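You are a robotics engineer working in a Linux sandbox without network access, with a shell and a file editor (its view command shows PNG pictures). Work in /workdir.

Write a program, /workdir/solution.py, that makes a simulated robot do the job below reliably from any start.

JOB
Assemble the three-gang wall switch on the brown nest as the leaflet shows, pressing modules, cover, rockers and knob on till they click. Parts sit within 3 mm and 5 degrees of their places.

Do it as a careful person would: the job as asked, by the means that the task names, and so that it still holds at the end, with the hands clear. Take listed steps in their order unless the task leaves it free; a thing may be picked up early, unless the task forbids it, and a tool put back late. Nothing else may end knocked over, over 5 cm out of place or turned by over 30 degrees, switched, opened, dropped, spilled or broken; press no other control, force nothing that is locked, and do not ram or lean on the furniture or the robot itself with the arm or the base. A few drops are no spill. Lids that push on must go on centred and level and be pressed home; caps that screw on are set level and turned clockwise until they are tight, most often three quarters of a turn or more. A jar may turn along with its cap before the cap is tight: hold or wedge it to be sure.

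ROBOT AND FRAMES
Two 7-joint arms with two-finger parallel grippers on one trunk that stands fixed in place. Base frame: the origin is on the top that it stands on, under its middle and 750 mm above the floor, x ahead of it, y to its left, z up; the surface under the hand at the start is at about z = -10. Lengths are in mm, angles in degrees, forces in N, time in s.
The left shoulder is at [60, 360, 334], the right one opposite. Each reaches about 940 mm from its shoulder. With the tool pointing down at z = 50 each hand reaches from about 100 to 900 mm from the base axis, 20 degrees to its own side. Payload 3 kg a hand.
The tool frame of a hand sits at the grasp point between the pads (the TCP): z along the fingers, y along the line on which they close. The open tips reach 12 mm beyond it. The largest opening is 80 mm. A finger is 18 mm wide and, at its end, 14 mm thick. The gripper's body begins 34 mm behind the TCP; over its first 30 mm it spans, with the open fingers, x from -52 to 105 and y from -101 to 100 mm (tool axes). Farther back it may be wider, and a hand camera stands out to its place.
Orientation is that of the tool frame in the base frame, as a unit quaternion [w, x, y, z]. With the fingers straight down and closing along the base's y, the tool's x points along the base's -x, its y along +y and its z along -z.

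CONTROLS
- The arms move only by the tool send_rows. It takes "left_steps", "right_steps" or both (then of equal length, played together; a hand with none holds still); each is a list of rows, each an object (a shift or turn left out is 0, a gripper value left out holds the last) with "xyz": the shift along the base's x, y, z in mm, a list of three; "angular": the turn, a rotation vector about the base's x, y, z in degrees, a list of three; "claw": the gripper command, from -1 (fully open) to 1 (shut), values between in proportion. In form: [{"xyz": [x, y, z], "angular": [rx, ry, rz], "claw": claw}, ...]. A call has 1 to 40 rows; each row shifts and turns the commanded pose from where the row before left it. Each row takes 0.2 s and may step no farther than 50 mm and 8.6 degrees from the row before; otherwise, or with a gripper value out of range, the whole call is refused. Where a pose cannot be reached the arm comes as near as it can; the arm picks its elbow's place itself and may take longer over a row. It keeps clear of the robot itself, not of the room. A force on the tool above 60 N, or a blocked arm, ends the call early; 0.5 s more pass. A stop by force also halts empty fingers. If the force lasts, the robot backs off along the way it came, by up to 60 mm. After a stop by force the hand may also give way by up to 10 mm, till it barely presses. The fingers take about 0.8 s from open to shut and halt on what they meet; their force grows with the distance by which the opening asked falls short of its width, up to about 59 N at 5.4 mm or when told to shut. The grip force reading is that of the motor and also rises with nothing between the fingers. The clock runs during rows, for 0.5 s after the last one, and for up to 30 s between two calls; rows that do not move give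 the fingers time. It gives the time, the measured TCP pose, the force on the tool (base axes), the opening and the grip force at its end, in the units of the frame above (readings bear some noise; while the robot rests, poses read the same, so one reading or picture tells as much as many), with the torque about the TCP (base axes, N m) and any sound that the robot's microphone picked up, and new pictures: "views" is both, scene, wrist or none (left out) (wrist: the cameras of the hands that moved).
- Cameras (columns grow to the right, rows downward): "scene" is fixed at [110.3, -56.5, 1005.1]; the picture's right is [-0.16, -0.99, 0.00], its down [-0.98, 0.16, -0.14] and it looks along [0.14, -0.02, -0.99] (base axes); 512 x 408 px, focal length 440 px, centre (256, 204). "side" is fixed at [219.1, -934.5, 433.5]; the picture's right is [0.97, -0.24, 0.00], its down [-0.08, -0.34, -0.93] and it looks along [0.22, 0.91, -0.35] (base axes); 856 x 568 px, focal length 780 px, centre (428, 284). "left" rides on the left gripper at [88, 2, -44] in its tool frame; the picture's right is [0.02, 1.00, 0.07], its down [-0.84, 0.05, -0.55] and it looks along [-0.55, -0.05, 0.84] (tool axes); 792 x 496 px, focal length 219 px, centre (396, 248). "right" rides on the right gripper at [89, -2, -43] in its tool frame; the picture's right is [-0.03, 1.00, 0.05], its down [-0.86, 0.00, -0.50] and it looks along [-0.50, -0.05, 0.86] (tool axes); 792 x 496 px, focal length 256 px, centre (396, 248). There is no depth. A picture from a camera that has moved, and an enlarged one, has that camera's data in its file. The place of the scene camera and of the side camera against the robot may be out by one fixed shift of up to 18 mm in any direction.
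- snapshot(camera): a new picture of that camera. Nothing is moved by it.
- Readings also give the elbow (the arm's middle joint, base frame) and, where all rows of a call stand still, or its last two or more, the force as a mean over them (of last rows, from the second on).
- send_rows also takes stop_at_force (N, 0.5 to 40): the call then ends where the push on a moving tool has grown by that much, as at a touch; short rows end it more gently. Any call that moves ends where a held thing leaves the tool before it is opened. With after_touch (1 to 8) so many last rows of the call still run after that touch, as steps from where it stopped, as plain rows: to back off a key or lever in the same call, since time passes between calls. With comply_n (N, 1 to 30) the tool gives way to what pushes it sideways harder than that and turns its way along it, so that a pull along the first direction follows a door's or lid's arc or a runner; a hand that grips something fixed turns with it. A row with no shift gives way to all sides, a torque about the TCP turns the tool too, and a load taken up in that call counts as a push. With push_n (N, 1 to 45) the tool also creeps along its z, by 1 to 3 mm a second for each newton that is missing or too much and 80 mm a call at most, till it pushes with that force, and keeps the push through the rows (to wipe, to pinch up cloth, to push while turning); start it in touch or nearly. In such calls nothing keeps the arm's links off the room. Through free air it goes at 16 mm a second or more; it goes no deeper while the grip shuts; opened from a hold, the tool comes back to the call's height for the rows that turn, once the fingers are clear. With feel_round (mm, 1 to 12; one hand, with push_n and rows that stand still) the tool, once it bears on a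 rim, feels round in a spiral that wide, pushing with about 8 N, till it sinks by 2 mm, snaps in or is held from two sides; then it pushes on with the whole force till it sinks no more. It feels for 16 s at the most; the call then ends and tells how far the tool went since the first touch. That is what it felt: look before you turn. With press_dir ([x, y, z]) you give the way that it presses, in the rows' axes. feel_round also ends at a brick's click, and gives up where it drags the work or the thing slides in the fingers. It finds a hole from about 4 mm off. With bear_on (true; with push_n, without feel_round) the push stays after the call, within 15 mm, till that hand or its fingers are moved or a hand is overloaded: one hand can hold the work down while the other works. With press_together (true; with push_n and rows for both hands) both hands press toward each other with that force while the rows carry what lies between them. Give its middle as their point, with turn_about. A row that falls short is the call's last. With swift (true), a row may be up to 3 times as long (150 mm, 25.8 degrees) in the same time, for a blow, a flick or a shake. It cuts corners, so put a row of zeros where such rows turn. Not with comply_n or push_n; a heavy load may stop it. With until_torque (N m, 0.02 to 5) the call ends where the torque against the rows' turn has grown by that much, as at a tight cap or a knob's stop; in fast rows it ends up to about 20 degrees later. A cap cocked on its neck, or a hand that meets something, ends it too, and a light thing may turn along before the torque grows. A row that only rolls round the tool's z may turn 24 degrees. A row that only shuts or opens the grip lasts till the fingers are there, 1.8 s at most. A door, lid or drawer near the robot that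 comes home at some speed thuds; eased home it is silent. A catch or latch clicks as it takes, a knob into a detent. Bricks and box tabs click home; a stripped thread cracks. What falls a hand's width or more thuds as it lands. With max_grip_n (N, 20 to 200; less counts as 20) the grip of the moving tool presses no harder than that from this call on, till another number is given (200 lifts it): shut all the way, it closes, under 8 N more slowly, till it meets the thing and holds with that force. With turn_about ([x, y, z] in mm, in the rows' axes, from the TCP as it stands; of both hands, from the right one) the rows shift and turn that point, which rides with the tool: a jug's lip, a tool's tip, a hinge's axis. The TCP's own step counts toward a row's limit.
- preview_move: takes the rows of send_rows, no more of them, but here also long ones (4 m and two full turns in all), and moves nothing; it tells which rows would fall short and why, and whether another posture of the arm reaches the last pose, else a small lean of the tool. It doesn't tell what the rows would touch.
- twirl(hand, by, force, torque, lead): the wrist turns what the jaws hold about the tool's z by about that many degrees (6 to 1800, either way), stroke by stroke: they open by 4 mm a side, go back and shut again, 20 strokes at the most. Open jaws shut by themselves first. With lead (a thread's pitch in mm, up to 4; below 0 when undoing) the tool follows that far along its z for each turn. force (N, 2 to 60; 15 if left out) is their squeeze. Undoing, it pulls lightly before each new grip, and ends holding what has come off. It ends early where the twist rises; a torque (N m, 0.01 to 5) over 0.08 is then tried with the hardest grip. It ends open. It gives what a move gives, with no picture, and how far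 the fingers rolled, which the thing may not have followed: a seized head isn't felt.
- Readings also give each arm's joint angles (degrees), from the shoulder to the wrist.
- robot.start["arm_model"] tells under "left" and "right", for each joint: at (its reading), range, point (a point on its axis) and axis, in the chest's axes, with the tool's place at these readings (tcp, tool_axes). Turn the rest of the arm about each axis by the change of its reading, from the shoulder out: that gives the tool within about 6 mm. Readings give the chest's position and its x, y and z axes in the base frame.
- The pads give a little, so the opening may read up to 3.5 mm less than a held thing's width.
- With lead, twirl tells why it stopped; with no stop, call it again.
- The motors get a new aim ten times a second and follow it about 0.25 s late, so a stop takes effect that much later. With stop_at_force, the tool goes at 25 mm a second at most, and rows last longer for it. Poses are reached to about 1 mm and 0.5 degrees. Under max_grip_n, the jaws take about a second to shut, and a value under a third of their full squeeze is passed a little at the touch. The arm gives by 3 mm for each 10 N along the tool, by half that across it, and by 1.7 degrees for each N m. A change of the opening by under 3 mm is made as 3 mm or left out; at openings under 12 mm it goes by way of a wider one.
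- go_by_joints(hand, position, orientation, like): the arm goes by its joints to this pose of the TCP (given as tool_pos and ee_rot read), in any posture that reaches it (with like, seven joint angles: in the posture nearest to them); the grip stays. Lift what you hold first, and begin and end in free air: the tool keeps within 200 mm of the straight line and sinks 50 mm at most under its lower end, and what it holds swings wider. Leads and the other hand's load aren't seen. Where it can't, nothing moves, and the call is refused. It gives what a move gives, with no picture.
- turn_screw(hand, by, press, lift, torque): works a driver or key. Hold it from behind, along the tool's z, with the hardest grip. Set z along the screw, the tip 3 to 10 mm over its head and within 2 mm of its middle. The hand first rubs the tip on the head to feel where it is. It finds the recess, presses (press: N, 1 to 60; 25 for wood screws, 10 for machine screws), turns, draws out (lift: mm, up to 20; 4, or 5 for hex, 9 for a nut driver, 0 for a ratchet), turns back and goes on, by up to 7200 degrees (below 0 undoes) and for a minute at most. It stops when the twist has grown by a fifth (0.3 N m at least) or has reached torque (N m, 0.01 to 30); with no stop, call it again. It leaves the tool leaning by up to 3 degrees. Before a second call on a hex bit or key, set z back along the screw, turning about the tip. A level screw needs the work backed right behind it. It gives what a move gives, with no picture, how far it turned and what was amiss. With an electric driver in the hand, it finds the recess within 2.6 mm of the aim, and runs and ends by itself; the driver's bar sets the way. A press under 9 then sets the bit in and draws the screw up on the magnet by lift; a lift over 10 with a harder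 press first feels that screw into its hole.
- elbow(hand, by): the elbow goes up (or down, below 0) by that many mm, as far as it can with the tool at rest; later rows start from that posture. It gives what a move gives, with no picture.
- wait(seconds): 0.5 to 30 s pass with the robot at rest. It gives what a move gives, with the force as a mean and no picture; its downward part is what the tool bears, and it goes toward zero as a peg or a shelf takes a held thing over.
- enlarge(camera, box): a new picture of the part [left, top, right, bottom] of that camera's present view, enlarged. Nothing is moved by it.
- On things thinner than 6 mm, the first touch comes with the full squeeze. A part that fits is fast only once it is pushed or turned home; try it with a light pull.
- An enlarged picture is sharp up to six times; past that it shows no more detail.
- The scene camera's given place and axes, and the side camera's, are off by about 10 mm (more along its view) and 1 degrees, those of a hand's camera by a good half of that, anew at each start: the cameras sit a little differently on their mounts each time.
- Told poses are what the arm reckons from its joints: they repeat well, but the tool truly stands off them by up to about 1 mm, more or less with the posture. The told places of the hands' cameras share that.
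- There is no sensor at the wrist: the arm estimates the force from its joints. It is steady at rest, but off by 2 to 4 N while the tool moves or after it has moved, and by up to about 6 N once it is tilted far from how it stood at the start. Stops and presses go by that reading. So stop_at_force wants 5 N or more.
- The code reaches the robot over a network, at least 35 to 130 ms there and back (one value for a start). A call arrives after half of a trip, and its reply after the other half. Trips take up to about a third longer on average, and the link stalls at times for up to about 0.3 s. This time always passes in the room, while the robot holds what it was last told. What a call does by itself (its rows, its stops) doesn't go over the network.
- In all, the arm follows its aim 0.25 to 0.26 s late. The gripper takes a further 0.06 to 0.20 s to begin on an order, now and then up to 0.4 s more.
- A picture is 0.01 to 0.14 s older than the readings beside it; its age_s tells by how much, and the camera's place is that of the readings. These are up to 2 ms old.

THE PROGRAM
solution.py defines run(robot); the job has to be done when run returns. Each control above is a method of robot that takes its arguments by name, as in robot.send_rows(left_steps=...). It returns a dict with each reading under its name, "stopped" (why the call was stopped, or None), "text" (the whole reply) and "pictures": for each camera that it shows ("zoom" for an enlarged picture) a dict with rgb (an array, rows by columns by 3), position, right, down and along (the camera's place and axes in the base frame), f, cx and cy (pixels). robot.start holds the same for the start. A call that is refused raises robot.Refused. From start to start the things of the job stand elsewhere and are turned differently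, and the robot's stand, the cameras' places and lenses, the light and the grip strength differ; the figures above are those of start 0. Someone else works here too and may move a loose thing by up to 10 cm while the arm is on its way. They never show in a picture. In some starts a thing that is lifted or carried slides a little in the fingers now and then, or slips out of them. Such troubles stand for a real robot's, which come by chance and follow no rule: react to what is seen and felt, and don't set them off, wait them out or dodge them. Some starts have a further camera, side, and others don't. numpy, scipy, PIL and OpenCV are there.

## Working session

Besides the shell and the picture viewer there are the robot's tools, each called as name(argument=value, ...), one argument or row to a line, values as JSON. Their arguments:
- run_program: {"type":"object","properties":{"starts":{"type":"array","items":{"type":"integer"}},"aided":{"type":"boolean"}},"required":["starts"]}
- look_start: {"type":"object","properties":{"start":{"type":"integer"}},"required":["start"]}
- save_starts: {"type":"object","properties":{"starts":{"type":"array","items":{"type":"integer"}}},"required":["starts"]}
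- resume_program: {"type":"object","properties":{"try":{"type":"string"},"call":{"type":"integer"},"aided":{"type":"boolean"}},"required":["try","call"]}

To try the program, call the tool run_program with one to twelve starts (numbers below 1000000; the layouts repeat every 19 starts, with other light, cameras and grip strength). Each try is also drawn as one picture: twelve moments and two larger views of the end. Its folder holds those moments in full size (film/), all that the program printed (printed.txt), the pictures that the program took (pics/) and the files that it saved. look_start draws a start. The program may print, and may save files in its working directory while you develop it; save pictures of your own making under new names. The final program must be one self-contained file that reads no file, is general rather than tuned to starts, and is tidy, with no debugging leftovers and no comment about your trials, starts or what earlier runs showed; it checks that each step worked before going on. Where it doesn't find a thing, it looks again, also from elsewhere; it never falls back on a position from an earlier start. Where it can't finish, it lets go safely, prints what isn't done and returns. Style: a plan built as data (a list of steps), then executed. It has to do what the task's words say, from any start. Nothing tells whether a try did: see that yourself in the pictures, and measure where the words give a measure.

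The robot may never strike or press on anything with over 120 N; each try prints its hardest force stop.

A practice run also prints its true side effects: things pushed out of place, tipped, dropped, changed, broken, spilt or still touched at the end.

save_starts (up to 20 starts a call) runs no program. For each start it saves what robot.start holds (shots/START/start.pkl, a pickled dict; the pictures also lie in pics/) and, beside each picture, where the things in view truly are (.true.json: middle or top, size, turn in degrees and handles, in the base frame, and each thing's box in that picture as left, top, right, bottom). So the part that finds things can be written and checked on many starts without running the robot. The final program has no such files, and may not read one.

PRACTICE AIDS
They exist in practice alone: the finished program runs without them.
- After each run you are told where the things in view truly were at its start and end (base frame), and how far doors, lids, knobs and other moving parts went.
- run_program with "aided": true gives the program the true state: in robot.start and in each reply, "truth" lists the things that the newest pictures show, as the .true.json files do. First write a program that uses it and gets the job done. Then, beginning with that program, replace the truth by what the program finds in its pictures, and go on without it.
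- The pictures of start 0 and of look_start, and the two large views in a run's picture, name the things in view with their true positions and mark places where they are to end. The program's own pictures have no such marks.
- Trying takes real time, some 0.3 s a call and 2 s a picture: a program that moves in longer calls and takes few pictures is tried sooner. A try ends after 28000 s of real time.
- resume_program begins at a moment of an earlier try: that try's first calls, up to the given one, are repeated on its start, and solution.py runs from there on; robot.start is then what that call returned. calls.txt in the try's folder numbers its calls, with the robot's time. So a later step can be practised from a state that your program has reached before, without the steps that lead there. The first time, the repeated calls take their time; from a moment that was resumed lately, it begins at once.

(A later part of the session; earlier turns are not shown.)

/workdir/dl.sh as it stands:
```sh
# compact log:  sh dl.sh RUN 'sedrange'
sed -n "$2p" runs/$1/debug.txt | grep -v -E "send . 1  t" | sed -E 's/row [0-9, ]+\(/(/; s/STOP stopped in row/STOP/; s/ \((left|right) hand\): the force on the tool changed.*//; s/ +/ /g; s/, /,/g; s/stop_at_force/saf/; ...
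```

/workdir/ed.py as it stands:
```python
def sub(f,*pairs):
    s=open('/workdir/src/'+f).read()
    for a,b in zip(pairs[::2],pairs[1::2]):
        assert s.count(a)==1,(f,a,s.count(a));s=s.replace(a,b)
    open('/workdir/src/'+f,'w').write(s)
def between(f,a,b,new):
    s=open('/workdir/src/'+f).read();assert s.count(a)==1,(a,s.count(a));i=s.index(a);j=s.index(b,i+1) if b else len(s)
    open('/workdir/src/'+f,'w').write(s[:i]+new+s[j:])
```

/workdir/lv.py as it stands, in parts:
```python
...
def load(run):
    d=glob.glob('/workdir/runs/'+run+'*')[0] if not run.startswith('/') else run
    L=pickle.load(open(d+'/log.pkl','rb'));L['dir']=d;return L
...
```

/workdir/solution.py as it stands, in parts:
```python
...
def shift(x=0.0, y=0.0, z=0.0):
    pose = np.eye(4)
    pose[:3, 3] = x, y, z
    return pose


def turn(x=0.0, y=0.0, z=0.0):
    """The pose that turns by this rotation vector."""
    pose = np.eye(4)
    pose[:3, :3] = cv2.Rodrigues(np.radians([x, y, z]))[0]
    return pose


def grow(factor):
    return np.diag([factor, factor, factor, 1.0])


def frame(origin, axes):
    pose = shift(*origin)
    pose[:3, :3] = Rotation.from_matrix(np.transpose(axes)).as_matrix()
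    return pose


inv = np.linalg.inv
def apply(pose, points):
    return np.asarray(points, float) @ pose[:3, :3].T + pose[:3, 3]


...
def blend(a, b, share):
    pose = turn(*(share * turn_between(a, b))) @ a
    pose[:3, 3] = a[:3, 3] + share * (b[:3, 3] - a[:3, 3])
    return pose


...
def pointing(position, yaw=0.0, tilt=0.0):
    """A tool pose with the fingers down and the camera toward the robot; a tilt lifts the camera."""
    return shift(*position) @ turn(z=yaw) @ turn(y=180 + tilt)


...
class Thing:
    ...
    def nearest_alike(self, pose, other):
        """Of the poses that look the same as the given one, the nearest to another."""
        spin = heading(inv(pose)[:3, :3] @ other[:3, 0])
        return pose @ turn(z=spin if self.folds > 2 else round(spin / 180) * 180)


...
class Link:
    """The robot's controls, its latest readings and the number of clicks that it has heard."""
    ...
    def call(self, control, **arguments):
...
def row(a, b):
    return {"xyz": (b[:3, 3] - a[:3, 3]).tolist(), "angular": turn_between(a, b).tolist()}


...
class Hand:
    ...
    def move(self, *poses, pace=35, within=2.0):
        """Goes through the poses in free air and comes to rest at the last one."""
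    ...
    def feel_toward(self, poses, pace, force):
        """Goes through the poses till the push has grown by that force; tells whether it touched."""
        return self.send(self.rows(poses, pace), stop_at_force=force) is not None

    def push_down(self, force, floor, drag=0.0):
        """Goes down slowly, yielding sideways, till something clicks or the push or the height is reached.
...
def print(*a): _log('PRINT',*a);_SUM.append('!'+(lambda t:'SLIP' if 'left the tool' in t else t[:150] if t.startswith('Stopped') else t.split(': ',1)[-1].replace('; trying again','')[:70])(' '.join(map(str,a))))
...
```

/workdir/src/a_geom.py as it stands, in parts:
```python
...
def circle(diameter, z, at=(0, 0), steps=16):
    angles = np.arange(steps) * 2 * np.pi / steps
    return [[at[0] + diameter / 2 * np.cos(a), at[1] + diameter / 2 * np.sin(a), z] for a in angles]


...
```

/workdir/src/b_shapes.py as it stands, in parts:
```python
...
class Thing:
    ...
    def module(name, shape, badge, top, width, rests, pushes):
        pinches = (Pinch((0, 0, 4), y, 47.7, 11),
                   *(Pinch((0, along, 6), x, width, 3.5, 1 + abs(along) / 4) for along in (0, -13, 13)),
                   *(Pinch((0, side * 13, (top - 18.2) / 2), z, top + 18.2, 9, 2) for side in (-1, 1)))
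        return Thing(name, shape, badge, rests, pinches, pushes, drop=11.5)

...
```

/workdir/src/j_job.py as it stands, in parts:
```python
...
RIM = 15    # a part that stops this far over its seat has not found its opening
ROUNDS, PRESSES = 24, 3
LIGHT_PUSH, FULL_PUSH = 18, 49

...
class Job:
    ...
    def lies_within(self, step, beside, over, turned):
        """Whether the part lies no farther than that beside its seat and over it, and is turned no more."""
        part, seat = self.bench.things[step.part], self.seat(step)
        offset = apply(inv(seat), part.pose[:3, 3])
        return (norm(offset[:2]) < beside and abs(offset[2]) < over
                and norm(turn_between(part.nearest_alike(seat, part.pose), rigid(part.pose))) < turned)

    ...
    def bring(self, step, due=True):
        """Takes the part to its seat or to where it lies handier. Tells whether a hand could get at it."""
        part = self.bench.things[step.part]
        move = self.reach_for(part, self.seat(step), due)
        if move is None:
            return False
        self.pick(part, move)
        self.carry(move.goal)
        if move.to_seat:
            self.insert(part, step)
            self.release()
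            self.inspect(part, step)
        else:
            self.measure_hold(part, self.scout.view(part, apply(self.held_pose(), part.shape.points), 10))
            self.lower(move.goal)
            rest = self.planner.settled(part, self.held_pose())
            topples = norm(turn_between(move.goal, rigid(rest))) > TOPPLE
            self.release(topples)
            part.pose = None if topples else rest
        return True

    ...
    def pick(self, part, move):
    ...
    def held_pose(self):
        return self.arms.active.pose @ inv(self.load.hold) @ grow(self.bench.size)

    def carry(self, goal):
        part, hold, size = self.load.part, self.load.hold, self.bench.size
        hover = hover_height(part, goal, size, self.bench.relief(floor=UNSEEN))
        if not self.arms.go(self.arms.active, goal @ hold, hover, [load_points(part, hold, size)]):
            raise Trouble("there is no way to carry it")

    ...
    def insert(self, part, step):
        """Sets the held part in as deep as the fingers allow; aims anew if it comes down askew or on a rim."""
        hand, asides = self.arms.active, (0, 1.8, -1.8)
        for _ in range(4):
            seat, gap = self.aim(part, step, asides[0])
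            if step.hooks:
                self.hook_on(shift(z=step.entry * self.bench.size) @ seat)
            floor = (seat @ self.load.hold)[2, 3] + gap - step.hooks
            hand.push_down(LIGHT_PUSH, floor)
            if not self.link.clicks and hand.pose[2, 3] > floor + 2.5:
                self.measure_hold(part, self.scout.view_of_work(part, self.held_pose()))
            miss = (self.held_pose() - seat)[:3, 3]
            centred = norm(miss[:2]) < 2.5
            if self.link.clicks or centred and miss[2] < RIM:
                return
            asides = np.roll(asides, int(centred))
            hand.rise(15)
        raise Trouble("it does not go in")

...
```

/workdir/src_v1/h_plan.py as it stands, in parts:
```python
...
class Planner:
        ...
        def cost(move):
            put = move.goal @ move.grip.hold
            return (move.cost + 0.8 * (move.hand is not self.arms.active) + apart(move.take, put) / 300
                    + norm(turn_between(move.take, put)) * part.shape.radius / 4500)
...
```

View /workdir/v/l.png

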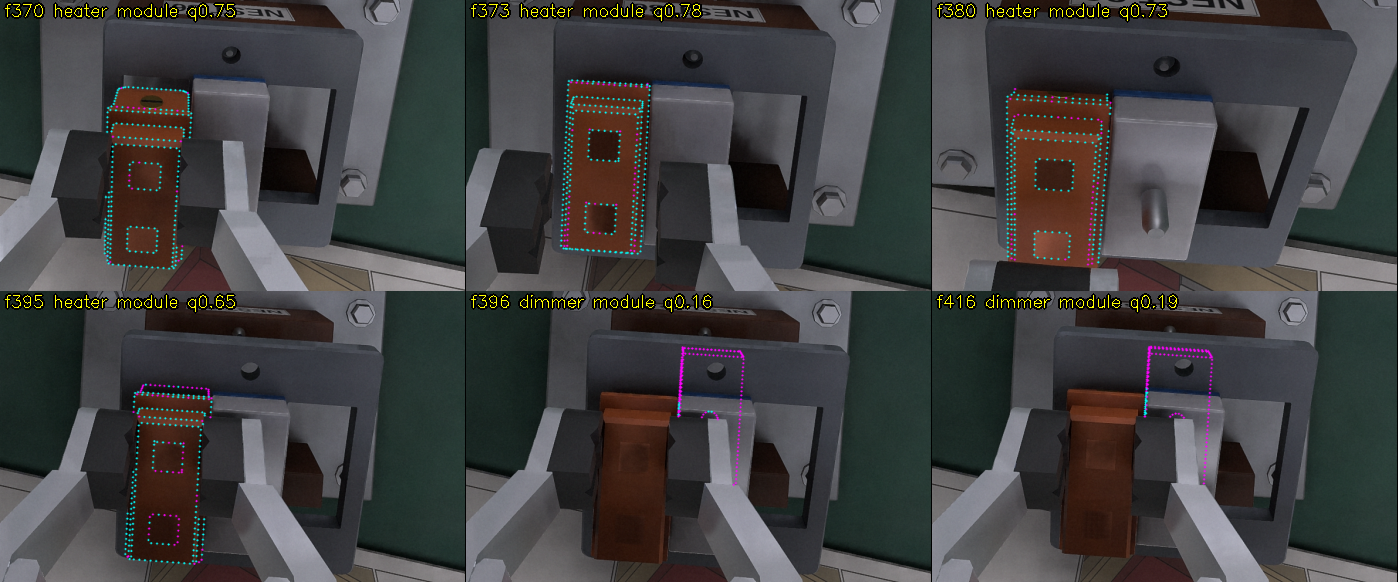

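```bash
cd /workdir && for r in 057_start14 057_start33; do sh dl.sh $r '/DONE red/,/DONE white/' 130 | tac | sed '/MOVE/q' | tac | grep -E "fit#|PRINT|MOVE|snap|saf: 6|F \[[-0-9.]+,[-0-9.]+,(19|2[0-3]|49|5[0-9])" | grep -v genexpr | cut -c6- ; done
```

```text
MOVE white rocker left seat cost 1.8 w46 take [270.1 4.7 11.3] yaw-90 tilt0 put [ 295.9 -274.6 54.4] yaw-96 tilt0
fit#348 v111 white rocker q0.71 [-0.1 0. -0.2 -0.4 -0.1 -0.7 0. ]
fit#349 v111 red rocker q0.69 [-0.2 0.4 -0.3 0. 0. 0.1 0. ]
fit#350 v112 white rocker q0.72 [ 0.2 0. -0.1 -0.2 0. -0.3 0. ]
fit#351 v112 red rocker q0.66 [ 0.2 -0.3 -0.1 0. 0. 0.1 0. ]
l 4 t1042 [297.0,-276.2,57.8] F [-1.7,2.5,19.3] w 45.8 
fit#352 v113 white rocker q0.19 [ 1.2 3. 1.7 0. 0. -0.7 0. ]
fit#353 v113 white rocker q0.75 [ 0.8 -1.9 4.3 -2.4 0.1 -0.8 0. ]
fit#354 v113 white rocker q0.75 [ 0.8 -1.9 1.8 -2.4 0.1 -0.8 0. ]
fit#355 v113 white rocker q0.75 [-0.4 -0. -0.2 -1.9 0.6 -0.9 0. ]
fit#356 v113 red rocker q0.72 [-0.1 0.3 0.1 0. 0. 0.1 0. ]
l 3 saf: 6 t1051 [297.1,-276.5,72.7] F [-0.7,-2.5,0.6] w 13.8 
l 4 t1068 [296.3,-275.2,65.9] F [-0.8,2.1,21.4] w 13.8 
l 4 t1070 [296.4,-275.4,65.6] F [-1.0,3.0,23.5] w 13.8 
fit#357 v114 white rocker q0.67 [ 0.3 0.3 1.5 0. 0. -0.8 0. ]
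fit#358 v114 white rocker q0.67 [ 0.3 0.3 1.5 -0.1 0.1 -0.9 0. ]
fit#359 v114 white rocker q0.56 [ 0.2 -0.1 -1. 2.3 -0.2 -1.3 0. ]
fit#360 v114 white rocker q0.56 [-0.8 2. -2.9 4.7 -0.2 -0.4 0. ]
fit#361 v114 red rocker q0.68 [ 0.1 0.1 0.1 0. 0. -0.2 0. ]
l 4 saf: 6 t1087 [296.0,-274.6,69.5] F [-0.4,-2.2,-0.6] w 13.8 
l 4 t1102 [296.7,-274.6,62.7] F [-1.3,4.0,19.0] w 13.8 
l 4 t1103 [296.5,-274.6,61.4] F [-1.3,5.0,20.6] w 13.8 snap 
fit#362 v115 white rocker q0.70 [-0.2 0.2 0. 0. 0. -0.6 0. ]
fit#363 v115 white rocker q0.72 [-0.1 0.3 0.1 0.5 -0. -0.6 0. ]
fit#364 v115 white rocker q0.54 [-0.2 -0.5 -2.5 6.9 -0.8 -0.5 0. ]
fit#365 v115 white rocker q0.72 [-0.3 -0. -1.3 0.5 -0. 0. 0. ]
fit#366 v115 red rocker q0.69 [-0.3 0.2 0. 0. 0. 0.2 0. ]
MOVE white rocker left seat cost 1.8 w47 take [262.4 -4.9 11.4] yaw-90 tilt0 put [ 296.5 -275. 54.4] yaw-96 tilt0
fit#501 v134 white rocker q0.70 [ 0.8 0.1 -0.2 -0.9 -0.3 -1.4 0. ]
fit#502 v134 red rocker q0.76 [0.2 0.3 0.2 0. 0. 0.1 0. ]
fit#503 v135 white rocker q0.68 [ 0.1 0. -0.1 -0.3 -0.1 -0.5 0. ]
fit#504 v135 red rocker q0.76 [-0.2 -0. -0.3 0. 0. 0. 0. ]
fit#505 v136 white rocker q0.30 [ 0.1 -0.1 1.6 0. 0. -1.4 0. ]
fit#506 v136 white rocker q0.75 [ 0.2 -1.6 4.8 -2.3 0. -1.2 0. ]
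fit#507 v136 white rocker q0.75 [ 0.2 -1.6 2.3 -2.3 0. -1.2 0. ]
fit#508 v136 white rocker q0.75 [-0.3 -0.6 0.5 -1.5 0.8 -1.7 0. ]
fit#509 v136 red rocker q0.71 [ 0.2 -0.2 0.4 0. 0. -0.1 0. ]
l 3 saf: 6 t1744 [296.3,-275.9,73.6] F [1.2,0.2,0.9] w 13.2 
l 4 t1760 [296.5,-276.6,66.2] F [-1.2,3.3,19.3] w 13.2 
l 4 t1761 [296.5,-276.6,66.1] F [-1.8,5.3,23.2] w 13.2 
l 4 t1775 [296.7,-276.4,65.7] F [-1.2,7.5,49.4] w 13.2 
l 4 t1777 [296.7,-276.4,65.6] F [-1.9,9.6,53.4] w 13.2 
fit#510 v137 white rocker q0.64 [-0.7 0.3 1. 0. 0. -0.3 0. ]
fit#511 v137 white rocker q0.64 [-0.7 0.3 1. 0. 0. -0.3 0. ]
fit#512 v137 white rocker q0.52 [-0.7 -0.1 -1.4 3.7 -0.4 -0.4 0. ]
fit#513 v137 white rocker q0.52 [-0.7 1.2 -3.3 5.9 -0.3 0.5 0. ]
fit#514 v137 red rocker q0.70 [-0.7 -0.1 -0.2 0. 0. -0.2 0. ]
l 4 saf: 6 t1782 [296.1,-275.0,70.6] F [1.5,0.5,0.6] w 13.2 
l 4 t1791 [296.2,-275.1,62.3] F [0.7,1.9,3.4] w 13.2 snap 
fit#515 v138 white rocker q0.71 [-0.1 0.4 -0. 0. 0. -0.2 0. ]
fit#516 v138 white rocker q0.72 [-0. 0.5 0.1 0.4 -0.1 -0.2 0. ]
fit#517 v138 white rocker q0.55 [-0.1 -0.1 -2.3 7.7 -0.7 -0.3 0. ]
fit#518 v138 white rocker q0.72 [ 0. 0.1 -1.2 0.4 -0.1 -0.1 0. ]
fit#519 v138 red rocker q0.73 [-0.1 0.3 -0.1 0. 0. 0.1 0. ]
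```

```bash
cd /workdir && for a in "057_start14 351 352" "057_start33 504 505" "057_start33 371 372"; do set -- $a; sed -n "/fit#$2/,/fit#$3/p" runs/$1/debug.txt | grep send | sed -E 's/.*send . ([0-9]+) .*t[0-9]+ \[([^]]*)\] F \[[^,]*,[^,]*,([^]]*)\].*/\1: \2 F\3/; s/,//g' | tr '\n' '|'; echo; echo; done
```

```text
1: 296.0 -274.4 60.2 F -0.6|4: 296.1 -274.6 59.4 F -1.0|4: 296.3 -274.8 58.3 F 2.4|4: 296.4 -275.0 58.2 F 4.9|4: 296.7 -275.5 58.3 F 8.9|4: 296.7 -275.6 58.2 F 10.6|4: 296.9 -276.1 58.0 F 14.3|4: 296.9 -276.1 57.9 F 15.1|4: 297.0 -276.2 57.8 F 19.3|2: 297.0 -276.2 57.8 F -0.5|2: 296.5 -274.2 78.0 F -0.4|

4: 296.2 -275.8 59.6 F -0.1|4: 296.3 -276.0 59.4 F 2.3|4: 296.4 -276.2 59.3 F 5.1|4: 296.4 -276.2 59.2 F 7.5|4: 296.6 -276.5 58.9 F 11.7|4: 296.7 -276.6 58.9 F 13.7|4: 296.7 -276.6 58.4 F 16.9|4: 296.6 -276.6 58.2 F 17.5|4: 296.5 -276.5 58.1 F 18.1|2: 296.4 -276.2 58.2 F -0.4|2: 296.6 -274.0 77.8 F -0.7|

4: 279.8 -317.3 71.9 F 1.9|4: 279.8 -317.3 70.9 F 1.4|4: 279.8 -317.3 68.7 F 0.4|4: 279.8 -317.4 68.2 F 1.6|4: 279.9 -318.0 67.9 F 4.8|4: 279.7 -318.4 67.5 F 6.5|4: 279.2 -318.0 66.5 F 8.5|4: 279.1 -318.1 65.9 F 9.6|4: 278.5 -318.5 64.7 F 10.4|4: 278.0 -318.4 63.7 F 11.6|4: 277.7 -318.1 61.7 F 12.1|4: 277.7 -318.0 61.6 F 15.3|4: 277.7 -318.0 61.6 F 17.2|4: 277.7 -318.1 61.3 F 21.0|2: 277.7 -317.9 61.2 F 1.0|2: 277.8 -316.2 80.4 F 1.1|
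```

```bash
cd /workdir && cat > e1.py <<'E'
from ed import *
sub('j_job.py','''        self.pick(part, move)
        self.carry(move.goal)
''','''        engaged = self.lies_within(step, 6, step.entry, 25)
        self.pick(part, move)
        if engaged:
            self.straighten(part, step)
        self.carry(move.goal)
''','''    def carry(self, goal):''','''    def straighten(self, part, step):
        """Raises the low side of a held part that sits askew in its seat, so that it comes out freely."""
        held = self.held_pose()
        seat = part.nearest_alike(self.seat(step), held)
        rise = (apply(held, part.shape.points) - apply(seat @ grow(self.bench.size), part.shape.points))[:, 2].max()
        self.arms.active.feel_toward([shift(z=rise) @ seat @ self.load.hold], 1, 15)

    def carry(self, goal):''')
E
grep -q "def straighten" src/j_job.py || python3 e1.py; grep -E " 99[3-7]\.[0-9] s" runs/057_start33/calls.txt; cat > x_str.py <<'E'
def run(robot):
    link=Link(robot);r=link.readings
    def pose(): return frame(r['left_tool_pos'], Rotation.from_quat(np.roll(r['left_ee_rot'], -1)).as_matrix().T)
    def go(T,n,**k):
        a=pose();q=link.call('send_rows',left_steps=[row(a,blend(a,T,1/n))]*n,**k);print(q['left_tool_pos'],q['left_ft_force'],q['left_width'],q['stopped'])
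    held=shift(289.3,-318.2,46.2)@turn(-1,-8.4);up=shift(291.3,-318.1,49.7)
    go(up@inv(held)@pose(),6,stop_at_force=15);go(shift(z=40)@pose(),3)
E
cat src/[a-f]*.py x_str.py > solution.py
```

```text
682 993.0 s send_rows
683 994.4 s send_rows
684 995.5 s send_rows
685 996.9 s send_rows
```

resume_program(
  try="057_start33",
  call=684,
  aided=true,
)

```text
start 33: the program ran to its end; ended at 998 s after 2 calls; force stops 0; side effects: ms heater is still touched; picture: runs/058_start33/film.png
truly, at the start (base frame, mm): grid frame middle [252.0, -121.0, 13.0], turned -96.0 degrees; light switch module middle [212.0, -237.0, 9.0], turned -31.0 degrees; dimmer module middle [365.0, -656.0, 9.0], turned -161.0 degrees; heater switch module middle [151.0, -248.0, 9.0], turned -72.0 degrees; cover frame middle [113.0, -145.0, 4.0], turned 3.0 degrees; white rocker middle [117.0, -494.0, 3.0], turned -118.0 degrees; red rocker middle [162.0, -645.0, 3.0], turned -83.0 degrees; dimmer knob middle [159.0, -398.0, 5.0], turned 67.0 degrees; switch bench bin middle [614.0, 93.0, 28.0], turned -73.0 degrees; boxed wall switch middle [528.0, -678.0, 97.0], turned -120.0 degrees; switch leaflet middle [440.0, -354.0, 128.0], turned -105.0 degrees; boxed wall switch middle [530.0, -679.0, 58.0], turned -123.0 degrees; boxed wall switch middle [531.0, -680.0, 18.0], turned -126.0 degrees
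truly, at the end (base frame, mm): grid frame middle [295.0, -295.0, 76.0], turned -96.0 degrees; light switch module middle [212.0, -237.0, 9.0], turned -31.0 degrees; dimmer module middle [295.0, -296.0, 80.0], turned -96.0 degrees; heater switch module middle [292.0, -317.0, 84.0], turned 84.0 degrees; cover frame middle [113.0, -145.0, 4.0], turned 3.0 degrees; white rocker middle [117.0, -494.0, 3.0], turned -118.0 degrees; red rocker middle [162.0, -645.0, 3.0], turned -83.0 degrees; dimmer knob middle [159.0, -398.0, 5.0], turned 67.0 degrees; switch leaflet middle [440.0, -354.0, 128.0], turned -105.0 degrees; boxed wall switch middle [528.0, -678.0, 97.0], turned -120.0 degrees; boxed wall switch middle [530.0, -679.0, 58.0], turned -123.0 degrees; boxed wall switch middle [531.0, -680.0, 18.0], turned -126.0 degrees
[281.3, -316.9, 65.2] [-1.1, -0.4, -0.5] 17.4 None
[281.3, -316.5, 105.1] [0.4, -0.1, -0.2] 17.4 None
```

```bash
cd /workdir && cat > x_str.py <<'E'
def run(robot):
    link=Link(robot);r=link.readings
    def pose(): return frame(r['left_tool_pos'], Rotation.from_quat(np.roll(r['left_ee_rot'], -1)).as_matrix().T)
    def go(T,n,**k):
        a=pose();q=link.call('send_rows',left_steps=[row(a,blend(a,T,1/n))]*n,**k)
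    link.call('send_rows',left_steps=[{'claw':0.4},{}]);go(shift(z=30)@pose(),3);link.call('send_rows',left_steps=[{'claw':1},{}])
    T=pointing((288+OFF,-323,80),-6,0);go(shift(z=10)@T,5);go(T,2);go(T,1)
    for i in range(30):
        q=link.call('send_rows',left_steps=[{"xyz":[0,0,-0.4]}]*4);print(q['left_tool_pos'][2],q['left_ft_force'][2],q.get('heard') or '',end='|')
        if q.get('heard') or q['stopped'] or q['left_ft_force'][2]>48: break
    go(shift(z=50)@pose(),3)
OFF=13
E
cat src/[a-f]*.py x_str.py > solution.py
```

```text
(no output)
```

resume_program(
  try="057_start33",
  call=684,
  aided=true,
)

```text
start 33: the program ran to its end; ended at 1037 s after 30 calls; force stops 0; side effects: none; picture: runs/059_start33/film.png
truly, at the start (base frame, mm): grid frame middle [252.0, -121.0, 13.0], turned -96.0 degrees; light switch module middle [212.0, -237.0, 9.0], turned -31.0 degrees; dimmer module middle [365.0, -656.0, 9.0], turned -161.0 degrees; heater switch module middle [151.0, -248.0, 9.0], turned -72.0 degrees; cover frame middle [113.0, -145.0, 4.0], turned 3.0 degrees; white rocker middle [117.0, -494.0, 3.0], turned -118.0 degrees; red rocker middle [162.0, -645.0, 3.0], turned -83.0 degrees; dimmer knob middle [159.0, -398.0, 5.0], turned 67.0 degrees; switch bench bin middle [614.0, 93.0, 28.0], turned -73.0 degrees; boxed wall switch middle [528.0, -678.0, 97.0], turned -120.0 degrees; switch leaflet middle [440.0, -354.0, 128.0], turned -105.0 degrees; boxed wall switch middle [530.0, -679.0, 58.0], turned -123.0 degrees; boxed wall switch middle [531.0, -680.0, 18.0], turned -126.0 degrees
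truly, at the end (base frame, mm): grid frame middle [293.0, -296.0, 34.0], turned -96.0 degrees; light switch module middle [212.0, -237.0, 9.0], turned -31.0 degrees; dimmer module middle [294.0, -296.0, 37.0], turned -96.0 degrees; heater switch module middle [290.0, -318.0, 41.0], turned 84.0 degrees; cover frame middle [113.0, -145.0, 4.0], turned 3.0 degrees; white rocker middle [117.0, -494.0, 3.0], turned -118.0 degrees; red rocker middle [162.0, -645.0, 3.0], turned -83.0 degrees; dimmer knob middle [159.0, -398.0, 5.0], turned 67.0 degrees; switch leaflet middle [440.0, -354.0, 128.0], turned -105.0 degrees; boxed wall switch middle [528.0, -678.0, 97.0], turned -120.0 degrees; boxed wall switch middle [530.0, -679.0, 58.0], turned -123.0 degrees; boxed wall switch middle [531.0, -680.0, 18.0], turned -126.0 degrees
78.7 2.0 |76.4 2.0 |75.6 2.3 |73.2 0.2 |72.4 0.6 |70.2 1.3 |69.8 2.2 |69.8 5.8 |69.7 9.0 |69.7 10.8 |69.7 14.3 |69.6 17.8 |69.6 19.9 |69.5 23.9 |69.5 25.8 |69.5 29.6 |69.1 31.5 |69.1 35.3 |69.0 37.3 |69.0 41.3 |69.0 45.3 |68.9 46.5 |68.9 50.3 |
```

```bash
cd /workdir && cat > x_str.py <<'E'
def run(robot):
    link=Link(robot);r=link.readings
    def pose(): return frame(r['left_tool_pos'], Rotation.from_quat(np.roll(r['left_ee_rot'], -1)).as_matrix().T)
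    def go(T,n,**k):
        a=pose();q=link.call('send_rows',left_steps=[row(a,blend(a,T,1/n))]*n,**k)
    link.call('send_rows',left_steps=[{'claw':0.4},{}]);go(shift(z=30)@pose(),3);link.call('send_rows',left_steps=[{'claw':1},{}])
    T=pointing((288+OFF,-323,76),-6,0);go(shift(z=14)@T,5);go(T,2);go(T,1);rub=True
    for i in range(30):
        q=link.call('send_rows',left_steps=[{"xyz":[0,0,-0.4]}]*4);print(q['left_tool_pos'][2],round(q['left_ft_force'][2]),q.get('heard') or '',end='|')
        if q.get('heard') or q['stopped'] or q['left_ft_force'][2]>48: break
        if rub and q['left_ft_force'][2]>14:
            rub=False
            for d in (3,3,-3,-3,-3,-3,3,3):
                q=link.call('send_rows',left_steps=[{"xyz":[d/3,0,0]}]*3);print(q['left_tool_pos'][::2],q['left_ft_force'][::2],end=' ')
    go(shift(z=50)@pose(),3)
OFF=13
E
cat src/[a-f]*.py x_str.py > solution.py
```

```text
(no output)
```

resume_program(
  try="057_start33",
  call=684,
  aided=true,
)

```text
start 33: the program ran to its end; ended at 1043 s after 35 calls; force stops 0; side effects: none; picture: runs/060_start33/film.png
truly, at the start (base frame, mm): grid frame middle [252.0, -121.0, 13.0], turned -96.0 degrees; light switch module middle [212.0, -237.0, 9.0], turned -31.0 degrees; dimmer module middle [365.0, -656.0, 9.0], turned -161.0 degrees; heater switch module middle [151.0, -248.0, 9.0], turned -72.0 degrees; cover frame middle [113.0, -145.0, 4.0], turned 3.0 degrees; white rocker middle [117.0, -494.0, 3.0], turned -118.0 degrees; red rocker middle [162.0, -645.0, 3.0], turned -83.0 degrees; dimmer knob middle [159.0, -398.0, 5.0], turned 67.0 degrees; switch bench bin middle [614.0, 93.0, 28.0], turned -73.0 degrees; boxed wall switch middle [528.0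, -678.0, 97.0], turned -120.0 degrees; switch leaflet middle [440.0, -354.0, 128.0], turned -105.0 degrees; boxed wall switch middle [530.0, -679.0, 58.0], turned -123.0 degrees; boxed wall switch middle [531.0, -680.0, 18.0], turned -126.0 degrees
truly, at the end (base frame, mm): grid frame middle [293.0, -296.0, 34.0], turned -96.0 degrees; light switch module middle [212.0, -237.0, 9.0], turned -31.0 degrees; dimmer module middle [294.0, -296.0, 37.0], turned -96.0 degrees; heater switch module middle [290.0, -318.0, 41.0], turned 84.0 degrees; cover frame middle [113.0, -145.0, 4.0], turned 3.0 degrees; white rocker middle [117.0, -494.0, 3.0], turned -118.0 degrees; red rocker middle [162.0, -645.0, 3.0], turned -83.0 degrees; dimmer knob middle [159.0, -398.0, 5.0], turned 67.0 degrees; switch leaflet middle [440.0, -354.0, 128.0], turned -105.0 degrees; boxed wall switch middle [528.0, -678.0, 97.0], turned -120.0 degrees; boxed wall switch middle [530.0, -679.0, 58.0], turned -123.0 degrees; boxed wall switch middle [531.0, -680.0, 18.0], turned -126.0 degrees
75.4 1 |73.1 0 |72.1 1 |70.0 0 |69.7 2 |69.6 7 |69.6 8 |69.6 12 |69.6 13 |69.4 17 |[302.4, 69.4] [-3.9, 18.8] [302.5, 69.4] [-9.0, 19.4] [302.5, 69.4] [-4.4, 19.2] [302.4, 69.4] [1.4, 17.7] [301.1, 69.4] [4.6, 16.8] [301.0, 69.4] [10.1, 15.3] [301.0, 69.4] [4.5, 17.2] [301.2, 69.4] [-0.1, 17.7] 69.3 22 |69.3 24 |69.2 27 |69.2 29 |69.1 33 |69.1 34 |69.0 38 |69.0 40 |69.0 44 |68.9 48 |
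```

```bash
cd /workdir && sed -n "/fit#416/,/fit#417/p" runs/057_start33/debug.txt | grep -E "send|go_b" | sed -E 's/.*(send|go_b) . ([0-9]+) .*t([0-9]+) \[([^]]*)\] F \[[^,]*,[^,]*,([^]]*)\] w ([0-9.]*)(.*(snap|STOP))?.*/\2: \4 F\5 w\6 \8/; s/,//g' | tr '\n' '|' | cut -c1-1700; echo; sed -n "/fit#371/,/fit#372/p" runs/057_start33/debug.txt | grep -E "67.9|71.9" | cut -c1-60;  grep -E " 8(2[3-9]|3[01])\.[0-9] s" runs/057_start33/calls.txt | tr '\n' ';'; sed -n '/^def grid_shape/,/^def /p' src/b_shapes.py
```

```text
1: 283.3 -316.9 106.7 F -0.5 w17.1 |5: 283.4 -317.1 106.8 F -0.3 w17.1 |0: 277.5 -316.0 130.7 F -1.1 w17.1 |3: 276.8 -317.2 94.4 F -0.2 w17.1 |5: 276.8 -317.2 94.2 F -0.2 w17.1 |16: 277.3 -317.1 62.5 F 0.3 w17.1 |2: 276.4 -317.0 62.6 F 0.9 w23.2 |2: 277.1 -316.7 91.9 F -0.7 w23.2 |2: 277.3 -316.9 92.1 F -0.6 w26.3 |2: 276.9 -316.8 112.2 F -1.0 w26.3 |0: 446.7 -165.2 301.5 F 0.1 w26.3 |0: 503.6 62.1 471.8 F 0.5 w26.3 |0: 463.7 -148.6 269.6 F 0.7 w26.3 |1157   REFUSED go_by_joints was refused: it found no way there; nothing moved|0: 387.8 -243.0 184.4 F 0.8 w26.3 |1157   REFUSED go_by_joints was refused: it found no way there; nothing moved|0: 341.2 -285.1 151.7 F -0.4 w26.3 |1158   REFUSED go_by_joints was refused: it found no way there; nothing moved|6: 291.4 -322.2 126.3 F 0.4 w26.3 |3: 291.9 -322.2 91.0 F 1.4 w26.3 |2: 292.0 -322.2 91.0 F 1.4 w0.0 |5: 288.2 -322.8 73.5 F 1.9 w0.0 |4: 288.4 -322.9 71.5 F 1.5 w0.0 |4: 288.4 -323.0 70.5 F 1.7 w0.0 |4: 288.3 -323.0 68.3 F 1.1 w0.0 |4: 288.5 -323.2 68.1 F 3.6 w0.0 |4: 289.3 -323.9 67.0 F 4.6 w0.0 |4: 289.7 -323.9 65.5 F 4.9 w0.0 |4: 290.2 -323.7 64.4 F 5.2 w0.0 |4: 290.2 -323.6 63.9 F 7.0 w0.0 |4: 291.8 -324.4 63.4 F 10.7 w0.0 |4: 291.8 -324.4 63.3 F 13.1 w0.0 |4: 291.9 -324.5 63.0 F 14.6 w0.0 |4: 292.0 -324.7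 62.9 F 16.9 w0.0 |4: 292.0 -324.6 62.5 F 19.4 w0.0 |4: 292.0 -324.6 62.2 F 21.8 w0.0 |4: 291.9 -324.8 61.6 F 24.6 w0.0 |4: 291.9 -324.8 61.6 F 27.3 w0.0 |4: 291.9 -324.9 61.5 F 29.2 w0.0 |4: 291.9 -324.7 61.0 F 30.6 w0.0 |4: 291.9 -324.7 60.9 F 33.7 w0.0 |4: 292.2 -325.1 57.2 F 27.7 w0.0 snap|3: 292.1 -320.8 86.2 F 0.3 w0.0 |

 767     send l 4  t824 [279.8, -317.3, 71.9] F [0.3, 0.3, 1
 775     send l 4  t830 [279.9, -318.0, 67.9] F [0.0, 1.0, 4
562 824.4 s send_rows;563 825.8 s send_rows;564 827.2 s send_rows;565 828.6 s send_rows;566 830.0 s send_rows;567 831.5 s send_rows;def grid_shape():
    slots = [Convex(block(21.5, 43.3, 0, 4.8, at=(k * SLOT_PITCH, 0))) for k in (-1, 0, 1)]
    bores = [Convex(rod(5.6, 0, 4.8, (0, y), 12)) for y in (-30.87, 30.87)]
    return Shape([Convex(block(79.9, 79.9, 0, 4.8, 3.1), "grey")], slots + bores, 2.5)


def module_solids(colour):
```

```bash
cd /workdir && cat > x_str.py <<'E'
def run(robot):
    link=Link(robot);r=link.readings
    def say(q): print(*q['left_tool_pos'],round(q['left_ft_force'][2]),q.get('heard') or '',end='|')
    path=np.array([(0,0,0),*circle(3.0,0,steps=8),(1.5,0,0),(0,0,0)])
    say(link.call('send_rows',left_steps=[{"xyz":d.tolist()} for d in np.diff(path,axis=0)]))
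    for i in range(12):
        q=link.call('send_rows',left_steps=[{"xyz":[0,0,-0.4]}]*4);say(q)
        if q.get('heard') or q['stopped'] or q['left_ft_force'][2]>18: break
    link.call('send_rows',left_steps=[{'claw':0.4},{}]);link.call('send_rows',left_steps=[{"xyz":[0,0,20]}]*3)
E
grep -n "^def circle" -A4 src/a_geom.py; cat src/[a-f]*.py x_str.py > solution.py
```

```text
195:def circle(diameter, z, at=(0, 0), steps=16):
196-    angles = np.arange(steps) * 2 * np.pi / steps
197-    return [[at[0] + diameter / 2 * np.cos(a), at[1] + diameter / 2 * np.sin(a), z] for a in angles]
198-
199-
```

resume_program(
  try="057_start33",
  call=566,
  aided=true,
)

```text
start 33: the program ran to its end; ended at 847 s after 11 calls; force stops 0; side effects: none; picture: runs/061_start33/film.png
truly, at the start (base frame, mm): grid frame middle [252.0, -121.0, 13.0], turned -96.0 degrees; light switch module middle [212.0, -237.0, 9.0], turned -31.0 degrees; dimmer module middle [365.0, -656.0, 9.0], turned -161.0 degrees; heater switch module middle [151.0, -248.0, 9.0], turned -72.0 degrees; cover frame middle [113.0, -145.0, 4.0], turned 3.0 degrees; white rocker middle [117.0, -494.0, 3.0], turned -118.0 degrees; red rocker middle [162.0, -645.0, 3.0], turned -83.0 degrees; dimmer knob middle [159.0, -398.0, 5.0], turned 67.0 degrees; switch bench bin middle [614.0, 93.0, 28.0], turned -73.0 degrees; boxed wall switch middle [528.0, -678.0, 97.0], turned -120.0 degrees; switch leaflet middle [440.0, -354.0, 128.0], turned -105.0 degrees; boxed wall switch middle [530.0, -679.0, 58.0], turned -123.0 degrees; boxed wall switch middle [531.0, -680.0, 18.0], turned -126.0 degrees
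truly, at the end (base frame, mm): grid frame middle [294.0, -297.0, 34.0], turned -95.0 degrees; light switch module middle [212.0, -237.0, 9.0], turned -31.0 degrees; dimmer module middle [295.0, -297.0, 37.0], turned -95.0 degrees; heater switch module middle [292.0, -319.0, 41.0], turned 85.0 degrees; cover frame middle [113.0, -145.0, 4.0], turned 3.0 degrees; white rocker middle [117.0, -494.0, 3.0], turned -118.0 degrees; red rocker middle [162.0, -645.0, 3.0], turned -83.0 degrees; dimmer knob middle [159.0, -398.0, 5.0], turned 67.0 degrees; switch leaflet middle [440.0, -354.0, 128.0], turned -105.0 degrees; boxed wall switch middle [528.0, -678.0, 97.0], turned -120.0 degrees; boxed wall switch middle [530.0, -679.0, 58.0], turned -123.0 degrees
279.0 -317.9 67.6 5 |279.0 -317.9 67.5 7 |278.5 -317.9 66.9 9 |278.3 -318.0 66.1 9 |277.9 -318.1 65.0 11 |277.4 -318.3 63.4 13 |277.2 -318.1 61.5 14 |277.2 -318.1 61.4 16 |277.3 -318.2 61.2 20 |
```

```bash
cd /workdir && cat > x_str.py <<'E'
def run(robot):
    link=Link(robot);r=link.readings
    def pose(): return frame(r['left_tool_pos'], Rotation.from_quat(np.roll(r['left_ee_rot'], -1)).as_matrix().T)
    def go(T,n,**k):
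        a=pose();q=link.call('send_rows',left_steps=[row(a,blend(a,T,1/n))]*n,**k)
    def say(q): print(q['left_tool_pos'][2],round(q['left_ft_force'][2]),q.get('heard') or '',end='|')
    def push(f):
      for i in range(25):
        q=link.call('send_rows',left_steps=[{"xyz":[0,0,-0.4]}]*4);say(q)
        if q.get('heard') or q['stopped'] or q['left_ft_force'][2]>f: break
    push(8)
    link.call('send_rows',left_steps=[{'claw':0.4},{}]);go(shift(z=25)@pose(),2);link.call('send_rows',left_steps=[{'claw':1},{}])
    print([(t['centre'],t.get('tilt')) for t in link.call('snapshot',camera='left')['truth'] if 'heater' in t['name']])
    T=pointing((290,-323,78),-6,0);go(shift(z=14)@T,5);go(T,2);go(T,1);push(20)
    go(shift(z=50)@pose(),3)
E
cat src/[a-f]*.py x_str.py > solution.py
```

```text
(no output)
```

resume_program(
  try="057_start33",
  call=566,
  aided=true,
)

```text
start 33: the program ran to its end; ended at 868 s after 26 calls; force stops 0; side effects: none; picture: runs/062_start33/film.png
truly, at the start (base frame, mm): grid frame middle [252.0, -121.0, 13.0], turned -96.0 degrees; light switch module middle [212.0, -237.0, 9.0], turned -31.0 degrees; dimmer module middle [365.0, -656.0, 9.0], turned -161.0 degrees; heater switch module middle [151.0, -248.0, 9.0], turned -72.0 degrees; cover frame middle [113.0, -145.0, 4.0], turned 3.0 degrees; white rocker middle [117.0, -494.0, 3.0], turned -118.0 degrees; red rocker middle [162.0, -645.0, 3.0], turned -83.0 degrees; dimmer knob middle [159.0, -398.0, 5.0], turned 67.0 degrees; switch bench bin middle [614.0, 93.0, 28.0], turned -73.0 degrees; boxed wall switch middle [528.0, -678.0, 97.0], turned -120.0 degrees; switch leaflet middle [440.0, -354.0, 128.0], turned -105.0 degrees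; boxed wall switch middle [530.0, -679.0, 58.0], turned -123.0 degrees; boxed wall switch middle [531.0, -680.0, 18.0], turned -126.0 degrees
truly, at the end (base frame, mm): grid frame middle [293.0, -297.0, 34.0], turned -97.0 degrees; light switch module middle [212.0, -237.0, 9.0], turned -31.0 degrees; dimmer module middle [294.0, -297.0, 37.0], turned -97.0 degrees; heater switch module middle [290.0, -319.0, 37.0], turned 83.0 degrees; cover frame middle [113.0, -145.0, 4.0], turned 3.0 degrees; white rocker middle [117.0, -494.0, 3.0], turned -118.0 degrees; red rocker middle [162.0, -645.0, 3.0], turned -83.0 degrees; dimmer knob middle [159.0, -398.0, 5.0], turned 67.0 degrees; switch leaflet middle [440.0, -354.0, 128.0], turned -105.0 degrees; boxed wall switch middle [528.0, -678.0, 97.0], turned -120.0 degrees; boxed wall switch middle [530.0, -679.0, 58.0], turned -123.0 degrees; boxed wall switch middle [531.0, -680.0, 18.0], turned -126.0 degrees
67.7 7 |66.7 9 |[([291.0, -319.0, 45.0], 13)]
76.2 2 |75.3 0 |74.1 1 |72.6 3 |71.6 5 |70.7 6 |70.6 6 |70.0 8 |69.0 10 |68.7 11 |68.1 15 |63.1 9 |63.1 11 |63.0 15 |62.7 16 |62.4 20 |
```

```bash
cd /workdir && python3 - <<'E'
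import re,glob,collections
out=[];n=0
for d in sorted(glob.glob('runs/03[3-9]*/debug.txt')+glob.glob('runs/0[45]*/debug.txt')):
    L=open(d).read().split('\n');part=None
    g=lambda s:[list(map(float,x.split(','))) for x in re.findall(r'\[([-\d., ]+)\]',s) if ',' in x]
    for i,l in enumerate(L):
        m=re.search(r'MOVE (\w+) module.* seat cost.* w(\d+).*put \[([^\]]*)\]',l)
        if 'MOVE' in l: part=m and (m.group(1),float(m.group(3).split()[2]),m.group(2));seen=0;S=[]
        if not part: continue
        if 'fit#' in l and 'judge' not in l: seen+=1
        if 'PRINT' in l: part=None;continue
        if seen>=4 and 'send' in l:
            w=float(re.search(r' w ([\d.]+)',l).group(1));p,f=g(l)[:2]
            if S and w>S[-1][2]+3:
                n+=1;h=[s for s in S if s[1]>8]
                if h or int(part[2])<30: out.append('%s%s:%s'%(part[0][0],part[2],'%.0f>%.0f(%.0f)'%(h[0][0],S[-1][0],S[-1][1]) if h else 'ok'))
                part=None;continue
            S.append((p[2]-part[1],f[2],w))
print(n,*sorted(out,key=lambda s:s[1:]))
E
```

```text
107 h18:14>8(21) h18:14>9(19) h18:8>8(13) h18:ok h18:ok d22:12>6(20) d22:13>5(20) d22:1>1(9) d22:2>2(9) d22:7>5(20) d22:ok h44:11>8(5) h44:12>11(22) l44:13>13(19) d44:17>17(22) d44:17>9(4) l45:10>6(16) l45:11>7(9) l45:12>6(8) d45:12>7(12) d45:12>7(9) h45:12>8(0) d45:12>8(12) d45:12>8(3) d45:12>8(6) l45:12>8(7) d45:12>8(7) d45:12>8(7) d45:12>9(13) l45:12>9(6) h45:12>9(9) h45:13>8(4) h45:13>8(8) h45:14>8(10) h45:14>8(10) h46:10>7(3) l46:10>7(4) d46:10>8(9) l46:11>6(5) h46:12>7(4) h46:12>7(7) l46:12>8(6) l46:12>8(6) d46:12>8(9) l46:12>9(5) h46:13>12(26) h46:13>8(6) d46:13>9(2) l46:14>8(6) l46:14>9(16) h46:7>5(13) h47:10>10(12) h47:11>10(11) l47:11>6(8) d47:11>8(7) h47:12>11(22) l47:13>12(17) h47:13>9(8) h47:14>13(25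) d47:7>7(10) d48:10>8(7) l48:12>7(6) h48:14>8(6)
```

```bash
cd /workdir && cat > e1.py <<'E'
from ed import *
sub('j_job.py','''        engaged = self.lies_within(step, 6, step.entry, 25)
        self.pick(part, move)
        if engaged:
            self.straighten(part, step)
''','''        self.pick(part, move)
''')
between('j_job.py','    def straighten(','    def carry(self','')
sub('j_job.py','''        hand, asides = self.arms.active, (0, 1.8, -1.8)
''','''        hand, asides = self.arms.active, (0, 1.8, -1.8)
        may_wedge = step.entry > RIM and self.load.width < 30   # a deep part pivots in a grip across its width
''','hand.push_down(LIGHT_PUSH, floor)','hand.push_down(GENTLE_PUSH if may_wedge else LIGHT_PUSH, floor)',
'LIGHT_PUSH, FULL_PUSH = 18, 49','GENTLE_PUSH, LIGHT_PUSH, FULL_PUSH = 6, 18, 49')
E
python3 e1.py; cat src/*.py > solution.py; awk 'length>120{print FILENAME":"FNR": "$0}' src/*.py; python3 -m pyflakes solution.py 2>&1 | head; python3 - <<'E'
import ast,re,collections
s=open('solution.py').read();T=ast.parse(s);c=collections.Counter(re.findall(r'\w+',s))
for n in ast.walk(T):
    names=[n.name] if isinstance(n,(ast.FunctionDef,ast.ClassDef)) else [n.id] if isinstance(n,ast.Name) and isinstance(n.ctx,ast.Store) else [n.attr] if isinstance(n,ast.Attribute) and isinstance(n.ctx,ast.Store) else [n.arg] if isinstance(n,ast.arg) else []
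    for x in names:
        if c[x]<2: print('unused',x)
E
sed -n '60,210p' src/a_geom.py
```

```text
src/b_shapes.py:30:     solids += [Convex(rod(13, 8, 9, at) + circle(8, 13.5, at), "white") for at in itertools.product((-58, 58), (-38, 38))]
src/h_plan.py:116:         table = np.array([self.strain(hand, np.reshape(poses, (-1, 4, 4)), relief) + costs + 1.5 * (hand is not self.active)
src/i_scout.py:46:         tries = np.repeat(tries[np.argsort(-score)[:20]], 60, 0) + scatter * random.normal(0, [12, 12, 4, 0.04], (1200, 4))
src/j_job.py:66:         self.arms.go_to_any([pointing((*spot, bench.table + TIP + 50)) for spot in spots], np.linspace(0, 2, len(spots)))
src/j_job.py:177:         near = sorted((step for step in self.plan if gaps.get(step.part, np.inf) < 120), key=lambda step: gaps[step.part])
python3.13: No module named pyflakes
unused run
    """The rotation vector, in base axes, that turns pose a into pose b."""
    return Rotation.from_matrix(b[:3, :3] @ a[:3, :3].T).as_rotvec(degrees=True)


def blend(a, b, share):
    pose = turn(*(share * turn_between(a, b))) @ a
    pose[:3, 3] = a[:3, 3] + share * (b[:3, 3] - a[:3, 3])
    return pose


def nudge(pose, by):
    """The pose shifted by by[:3], turned in place by by[3:6] and grown by by[6] percent."""
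    moved = turn(*by[3:6]) @ pose @ grow(1 + by[6] / 100)
    moved[:3, 3] = pose[:3, 3] + by[:3]
    return moved


def heading(vector):
    return np.degrees(np.arctan2(vector[1], vector[0]))


def size_of(pose):
    return norm(pose[:3, 0])


def rigid(pose):
    return pose @ grow(1 / size_of(pose))


def pointing(position, yaw=0.0, tilt=0.0):
    """A tool pose with the fingers down and the camera toward the robot; a tilt lifts the camera."""
    return shift(*position) @ turn(z=yaw) @ turn(y=180 + tilt)


def lattice(*axes):
    return np.stack(np.meshgrid(*axes, indexing="ij"), -1)


def disc(radius):
    return cv2.getStructuringElement(cv2.MORPH_ELLIPSE, (2 * round(radius) + 1,) * 2)


class Convex:
    """The convex hull of some points, with its face planes and its edges."""

    def __init__(self, points, colour=None):
        self.points, self.colour = np.array(points, float), colour
        hull = ConvexHull(self.points)
        self.planes = np.unique(hull.equations.round(5), axis=0)
        self.edges = []
        for face, neighbours in enumerate(hull.neighbors):
            for corner, other in enumerate(neighbours):
                normals = hull.equations[[face, other], :3]
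                if face < other and normals[0] @ normals[1] < 0.998:
                    self.edges.append((np.delete(hull.simplices[face], corner), normals))

    def span(self, origin, rays, swell=0.0):
        """Where rays from one origin enter and leave, in units of their length."""
        rate = self.planes[:, :3] @ rays.T
        rate[np.abs(rate) < 1e-9] = 1e-9
        at = -(self.planes[:, :3] @ origin + self.planes[:, 3] - swell)[:, None] / rate
        return np.where(rate < 0, at, 0).max(0), np.where(rate > 0, at, np.inf).min(0)

    def distance(self, points):
        """A lower bound of the points' distance; negative inside."""
        return (points @ self.planes[:, :3].T + self.planes[:, 3]).max(-1)


class Shape:
    """A union of convex solids, less some convex holes."""

    def __init__(self, solids, holes=(), spacing=1.5):
        self.solids, self.holes, self.spacing = list(solids), list(holes), spacing
        self.points = np.vstack([solid.points for solid in self.solids])
        self.low, self.high = self.points.min(0), self.points.max(0)
        self.middle = (self.low + self.high) / 2
        self.radius = norm(self.points - self.middle).max()

    def moved(self, pose):
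        def each(bodies):
            return [Convex(apply(pose, body.points), body.colour) for body in bodies]
        return Shape(each(self.solids), each(self.holes), self.spacing)

    def cast(self, origin, rays):
        """For each ray, where it first meets the shape (inf if never) and which solid that is."""
        gaps = [hole.span(origin, rays, 0.01) for hole in self.holes]
        hits = []
        for solid in self.solids:
            enter, leave = solid.span(origin, rays)
            for begin, end in gaps * 2:
                enter = np.where((begin <= enter) & (enter < end), end, enter)
            hits.append(np.where(enter < leave, enter, np.inf))
        return np.min(hits, 0), np.argmin(hits, 0)

    def heights(self, pose, places):
        """How high the shape at this pose reaches over some places; -inf beside it."""
        above = np.append(pose[:2, 3], 1e5)
        rays = np.column_stack([places, np.zeros(len(places))]) - above
        return 1e5 * (1 - self.cast(apply(inv(pose), above), rays @ inv(pose)[:3, :3].T)[0])

    def resting(self, attitude, place, level):
        """The pose with this attitude that has its middle over a place and its lowest point at a level."""
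        pose = shift(*(place[:2] - apply(attitude, self.middle)[:2])) @ attitude
        return shift(z=level - apply(pose, self.points)[:, 2].min()) @ pose

    @cached_property
    def edge_samples(self):
        """Points along all edges, with the edge's direction and the normals of its two faces."""
        points, tangents, normals = [], [], []
        for body in self.solids + self.holes:
            for ends, pair in body.edges:
                a, b = body.points[ends]
                length = norm(b - a)
                count = int(length / self.spacing + 0.6)
                for share in (np.arange(count) + 0.5) / max(count, 1):
                    points.append(a + share * (b - a))
                    tangents.append((b - a) / length)
                    normals.append(pair)
        points = np.array(points)
        real = np.ones(len(points), bool)
        for hole in self.holes:
            real &= hole.distance(points) > -0.02
        return points[real], np.array(tangents)[real], np.array(normals)[real]


def outline(width, length, z, radius=0.0, at=(0, 0), steps=4):
    """The corners of a level rectangle, rounded if a radius is given."""
    points = []
    for sx, sy in itertools.product((-1, 1), repeat=2):
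        for angle in np.linspace(0, np.pi / 2, steps + 1) if radius else [0]:
            points.append([at[0] + sx * (width / 2 - radius + radius * np.cos(angle)),
                           at[1] + sy * (length / 2 - radius + radius * np.sin(angle)), z])
    return points


def circle(diameter, z, at=(0, 0), steps=16):
    angles = np.arange(steps) * 2 * np.pi / steps
    return [[at[0] + diameter / 2 * np.cos(a), at[1] + diameter / 2 * np.sin(a), z] for a in angles]


def block(width, length, low, high, radius=0.0, at=(0, 0)):
    return outline(width, length, low, radius, at) + outline(width, length, high, radius, at)


def rod(diameter, low, high, at=(0, 0), steps=16):
    return circle(diameter, low, at, steps) + circle(diameter, high, at, steps)
```

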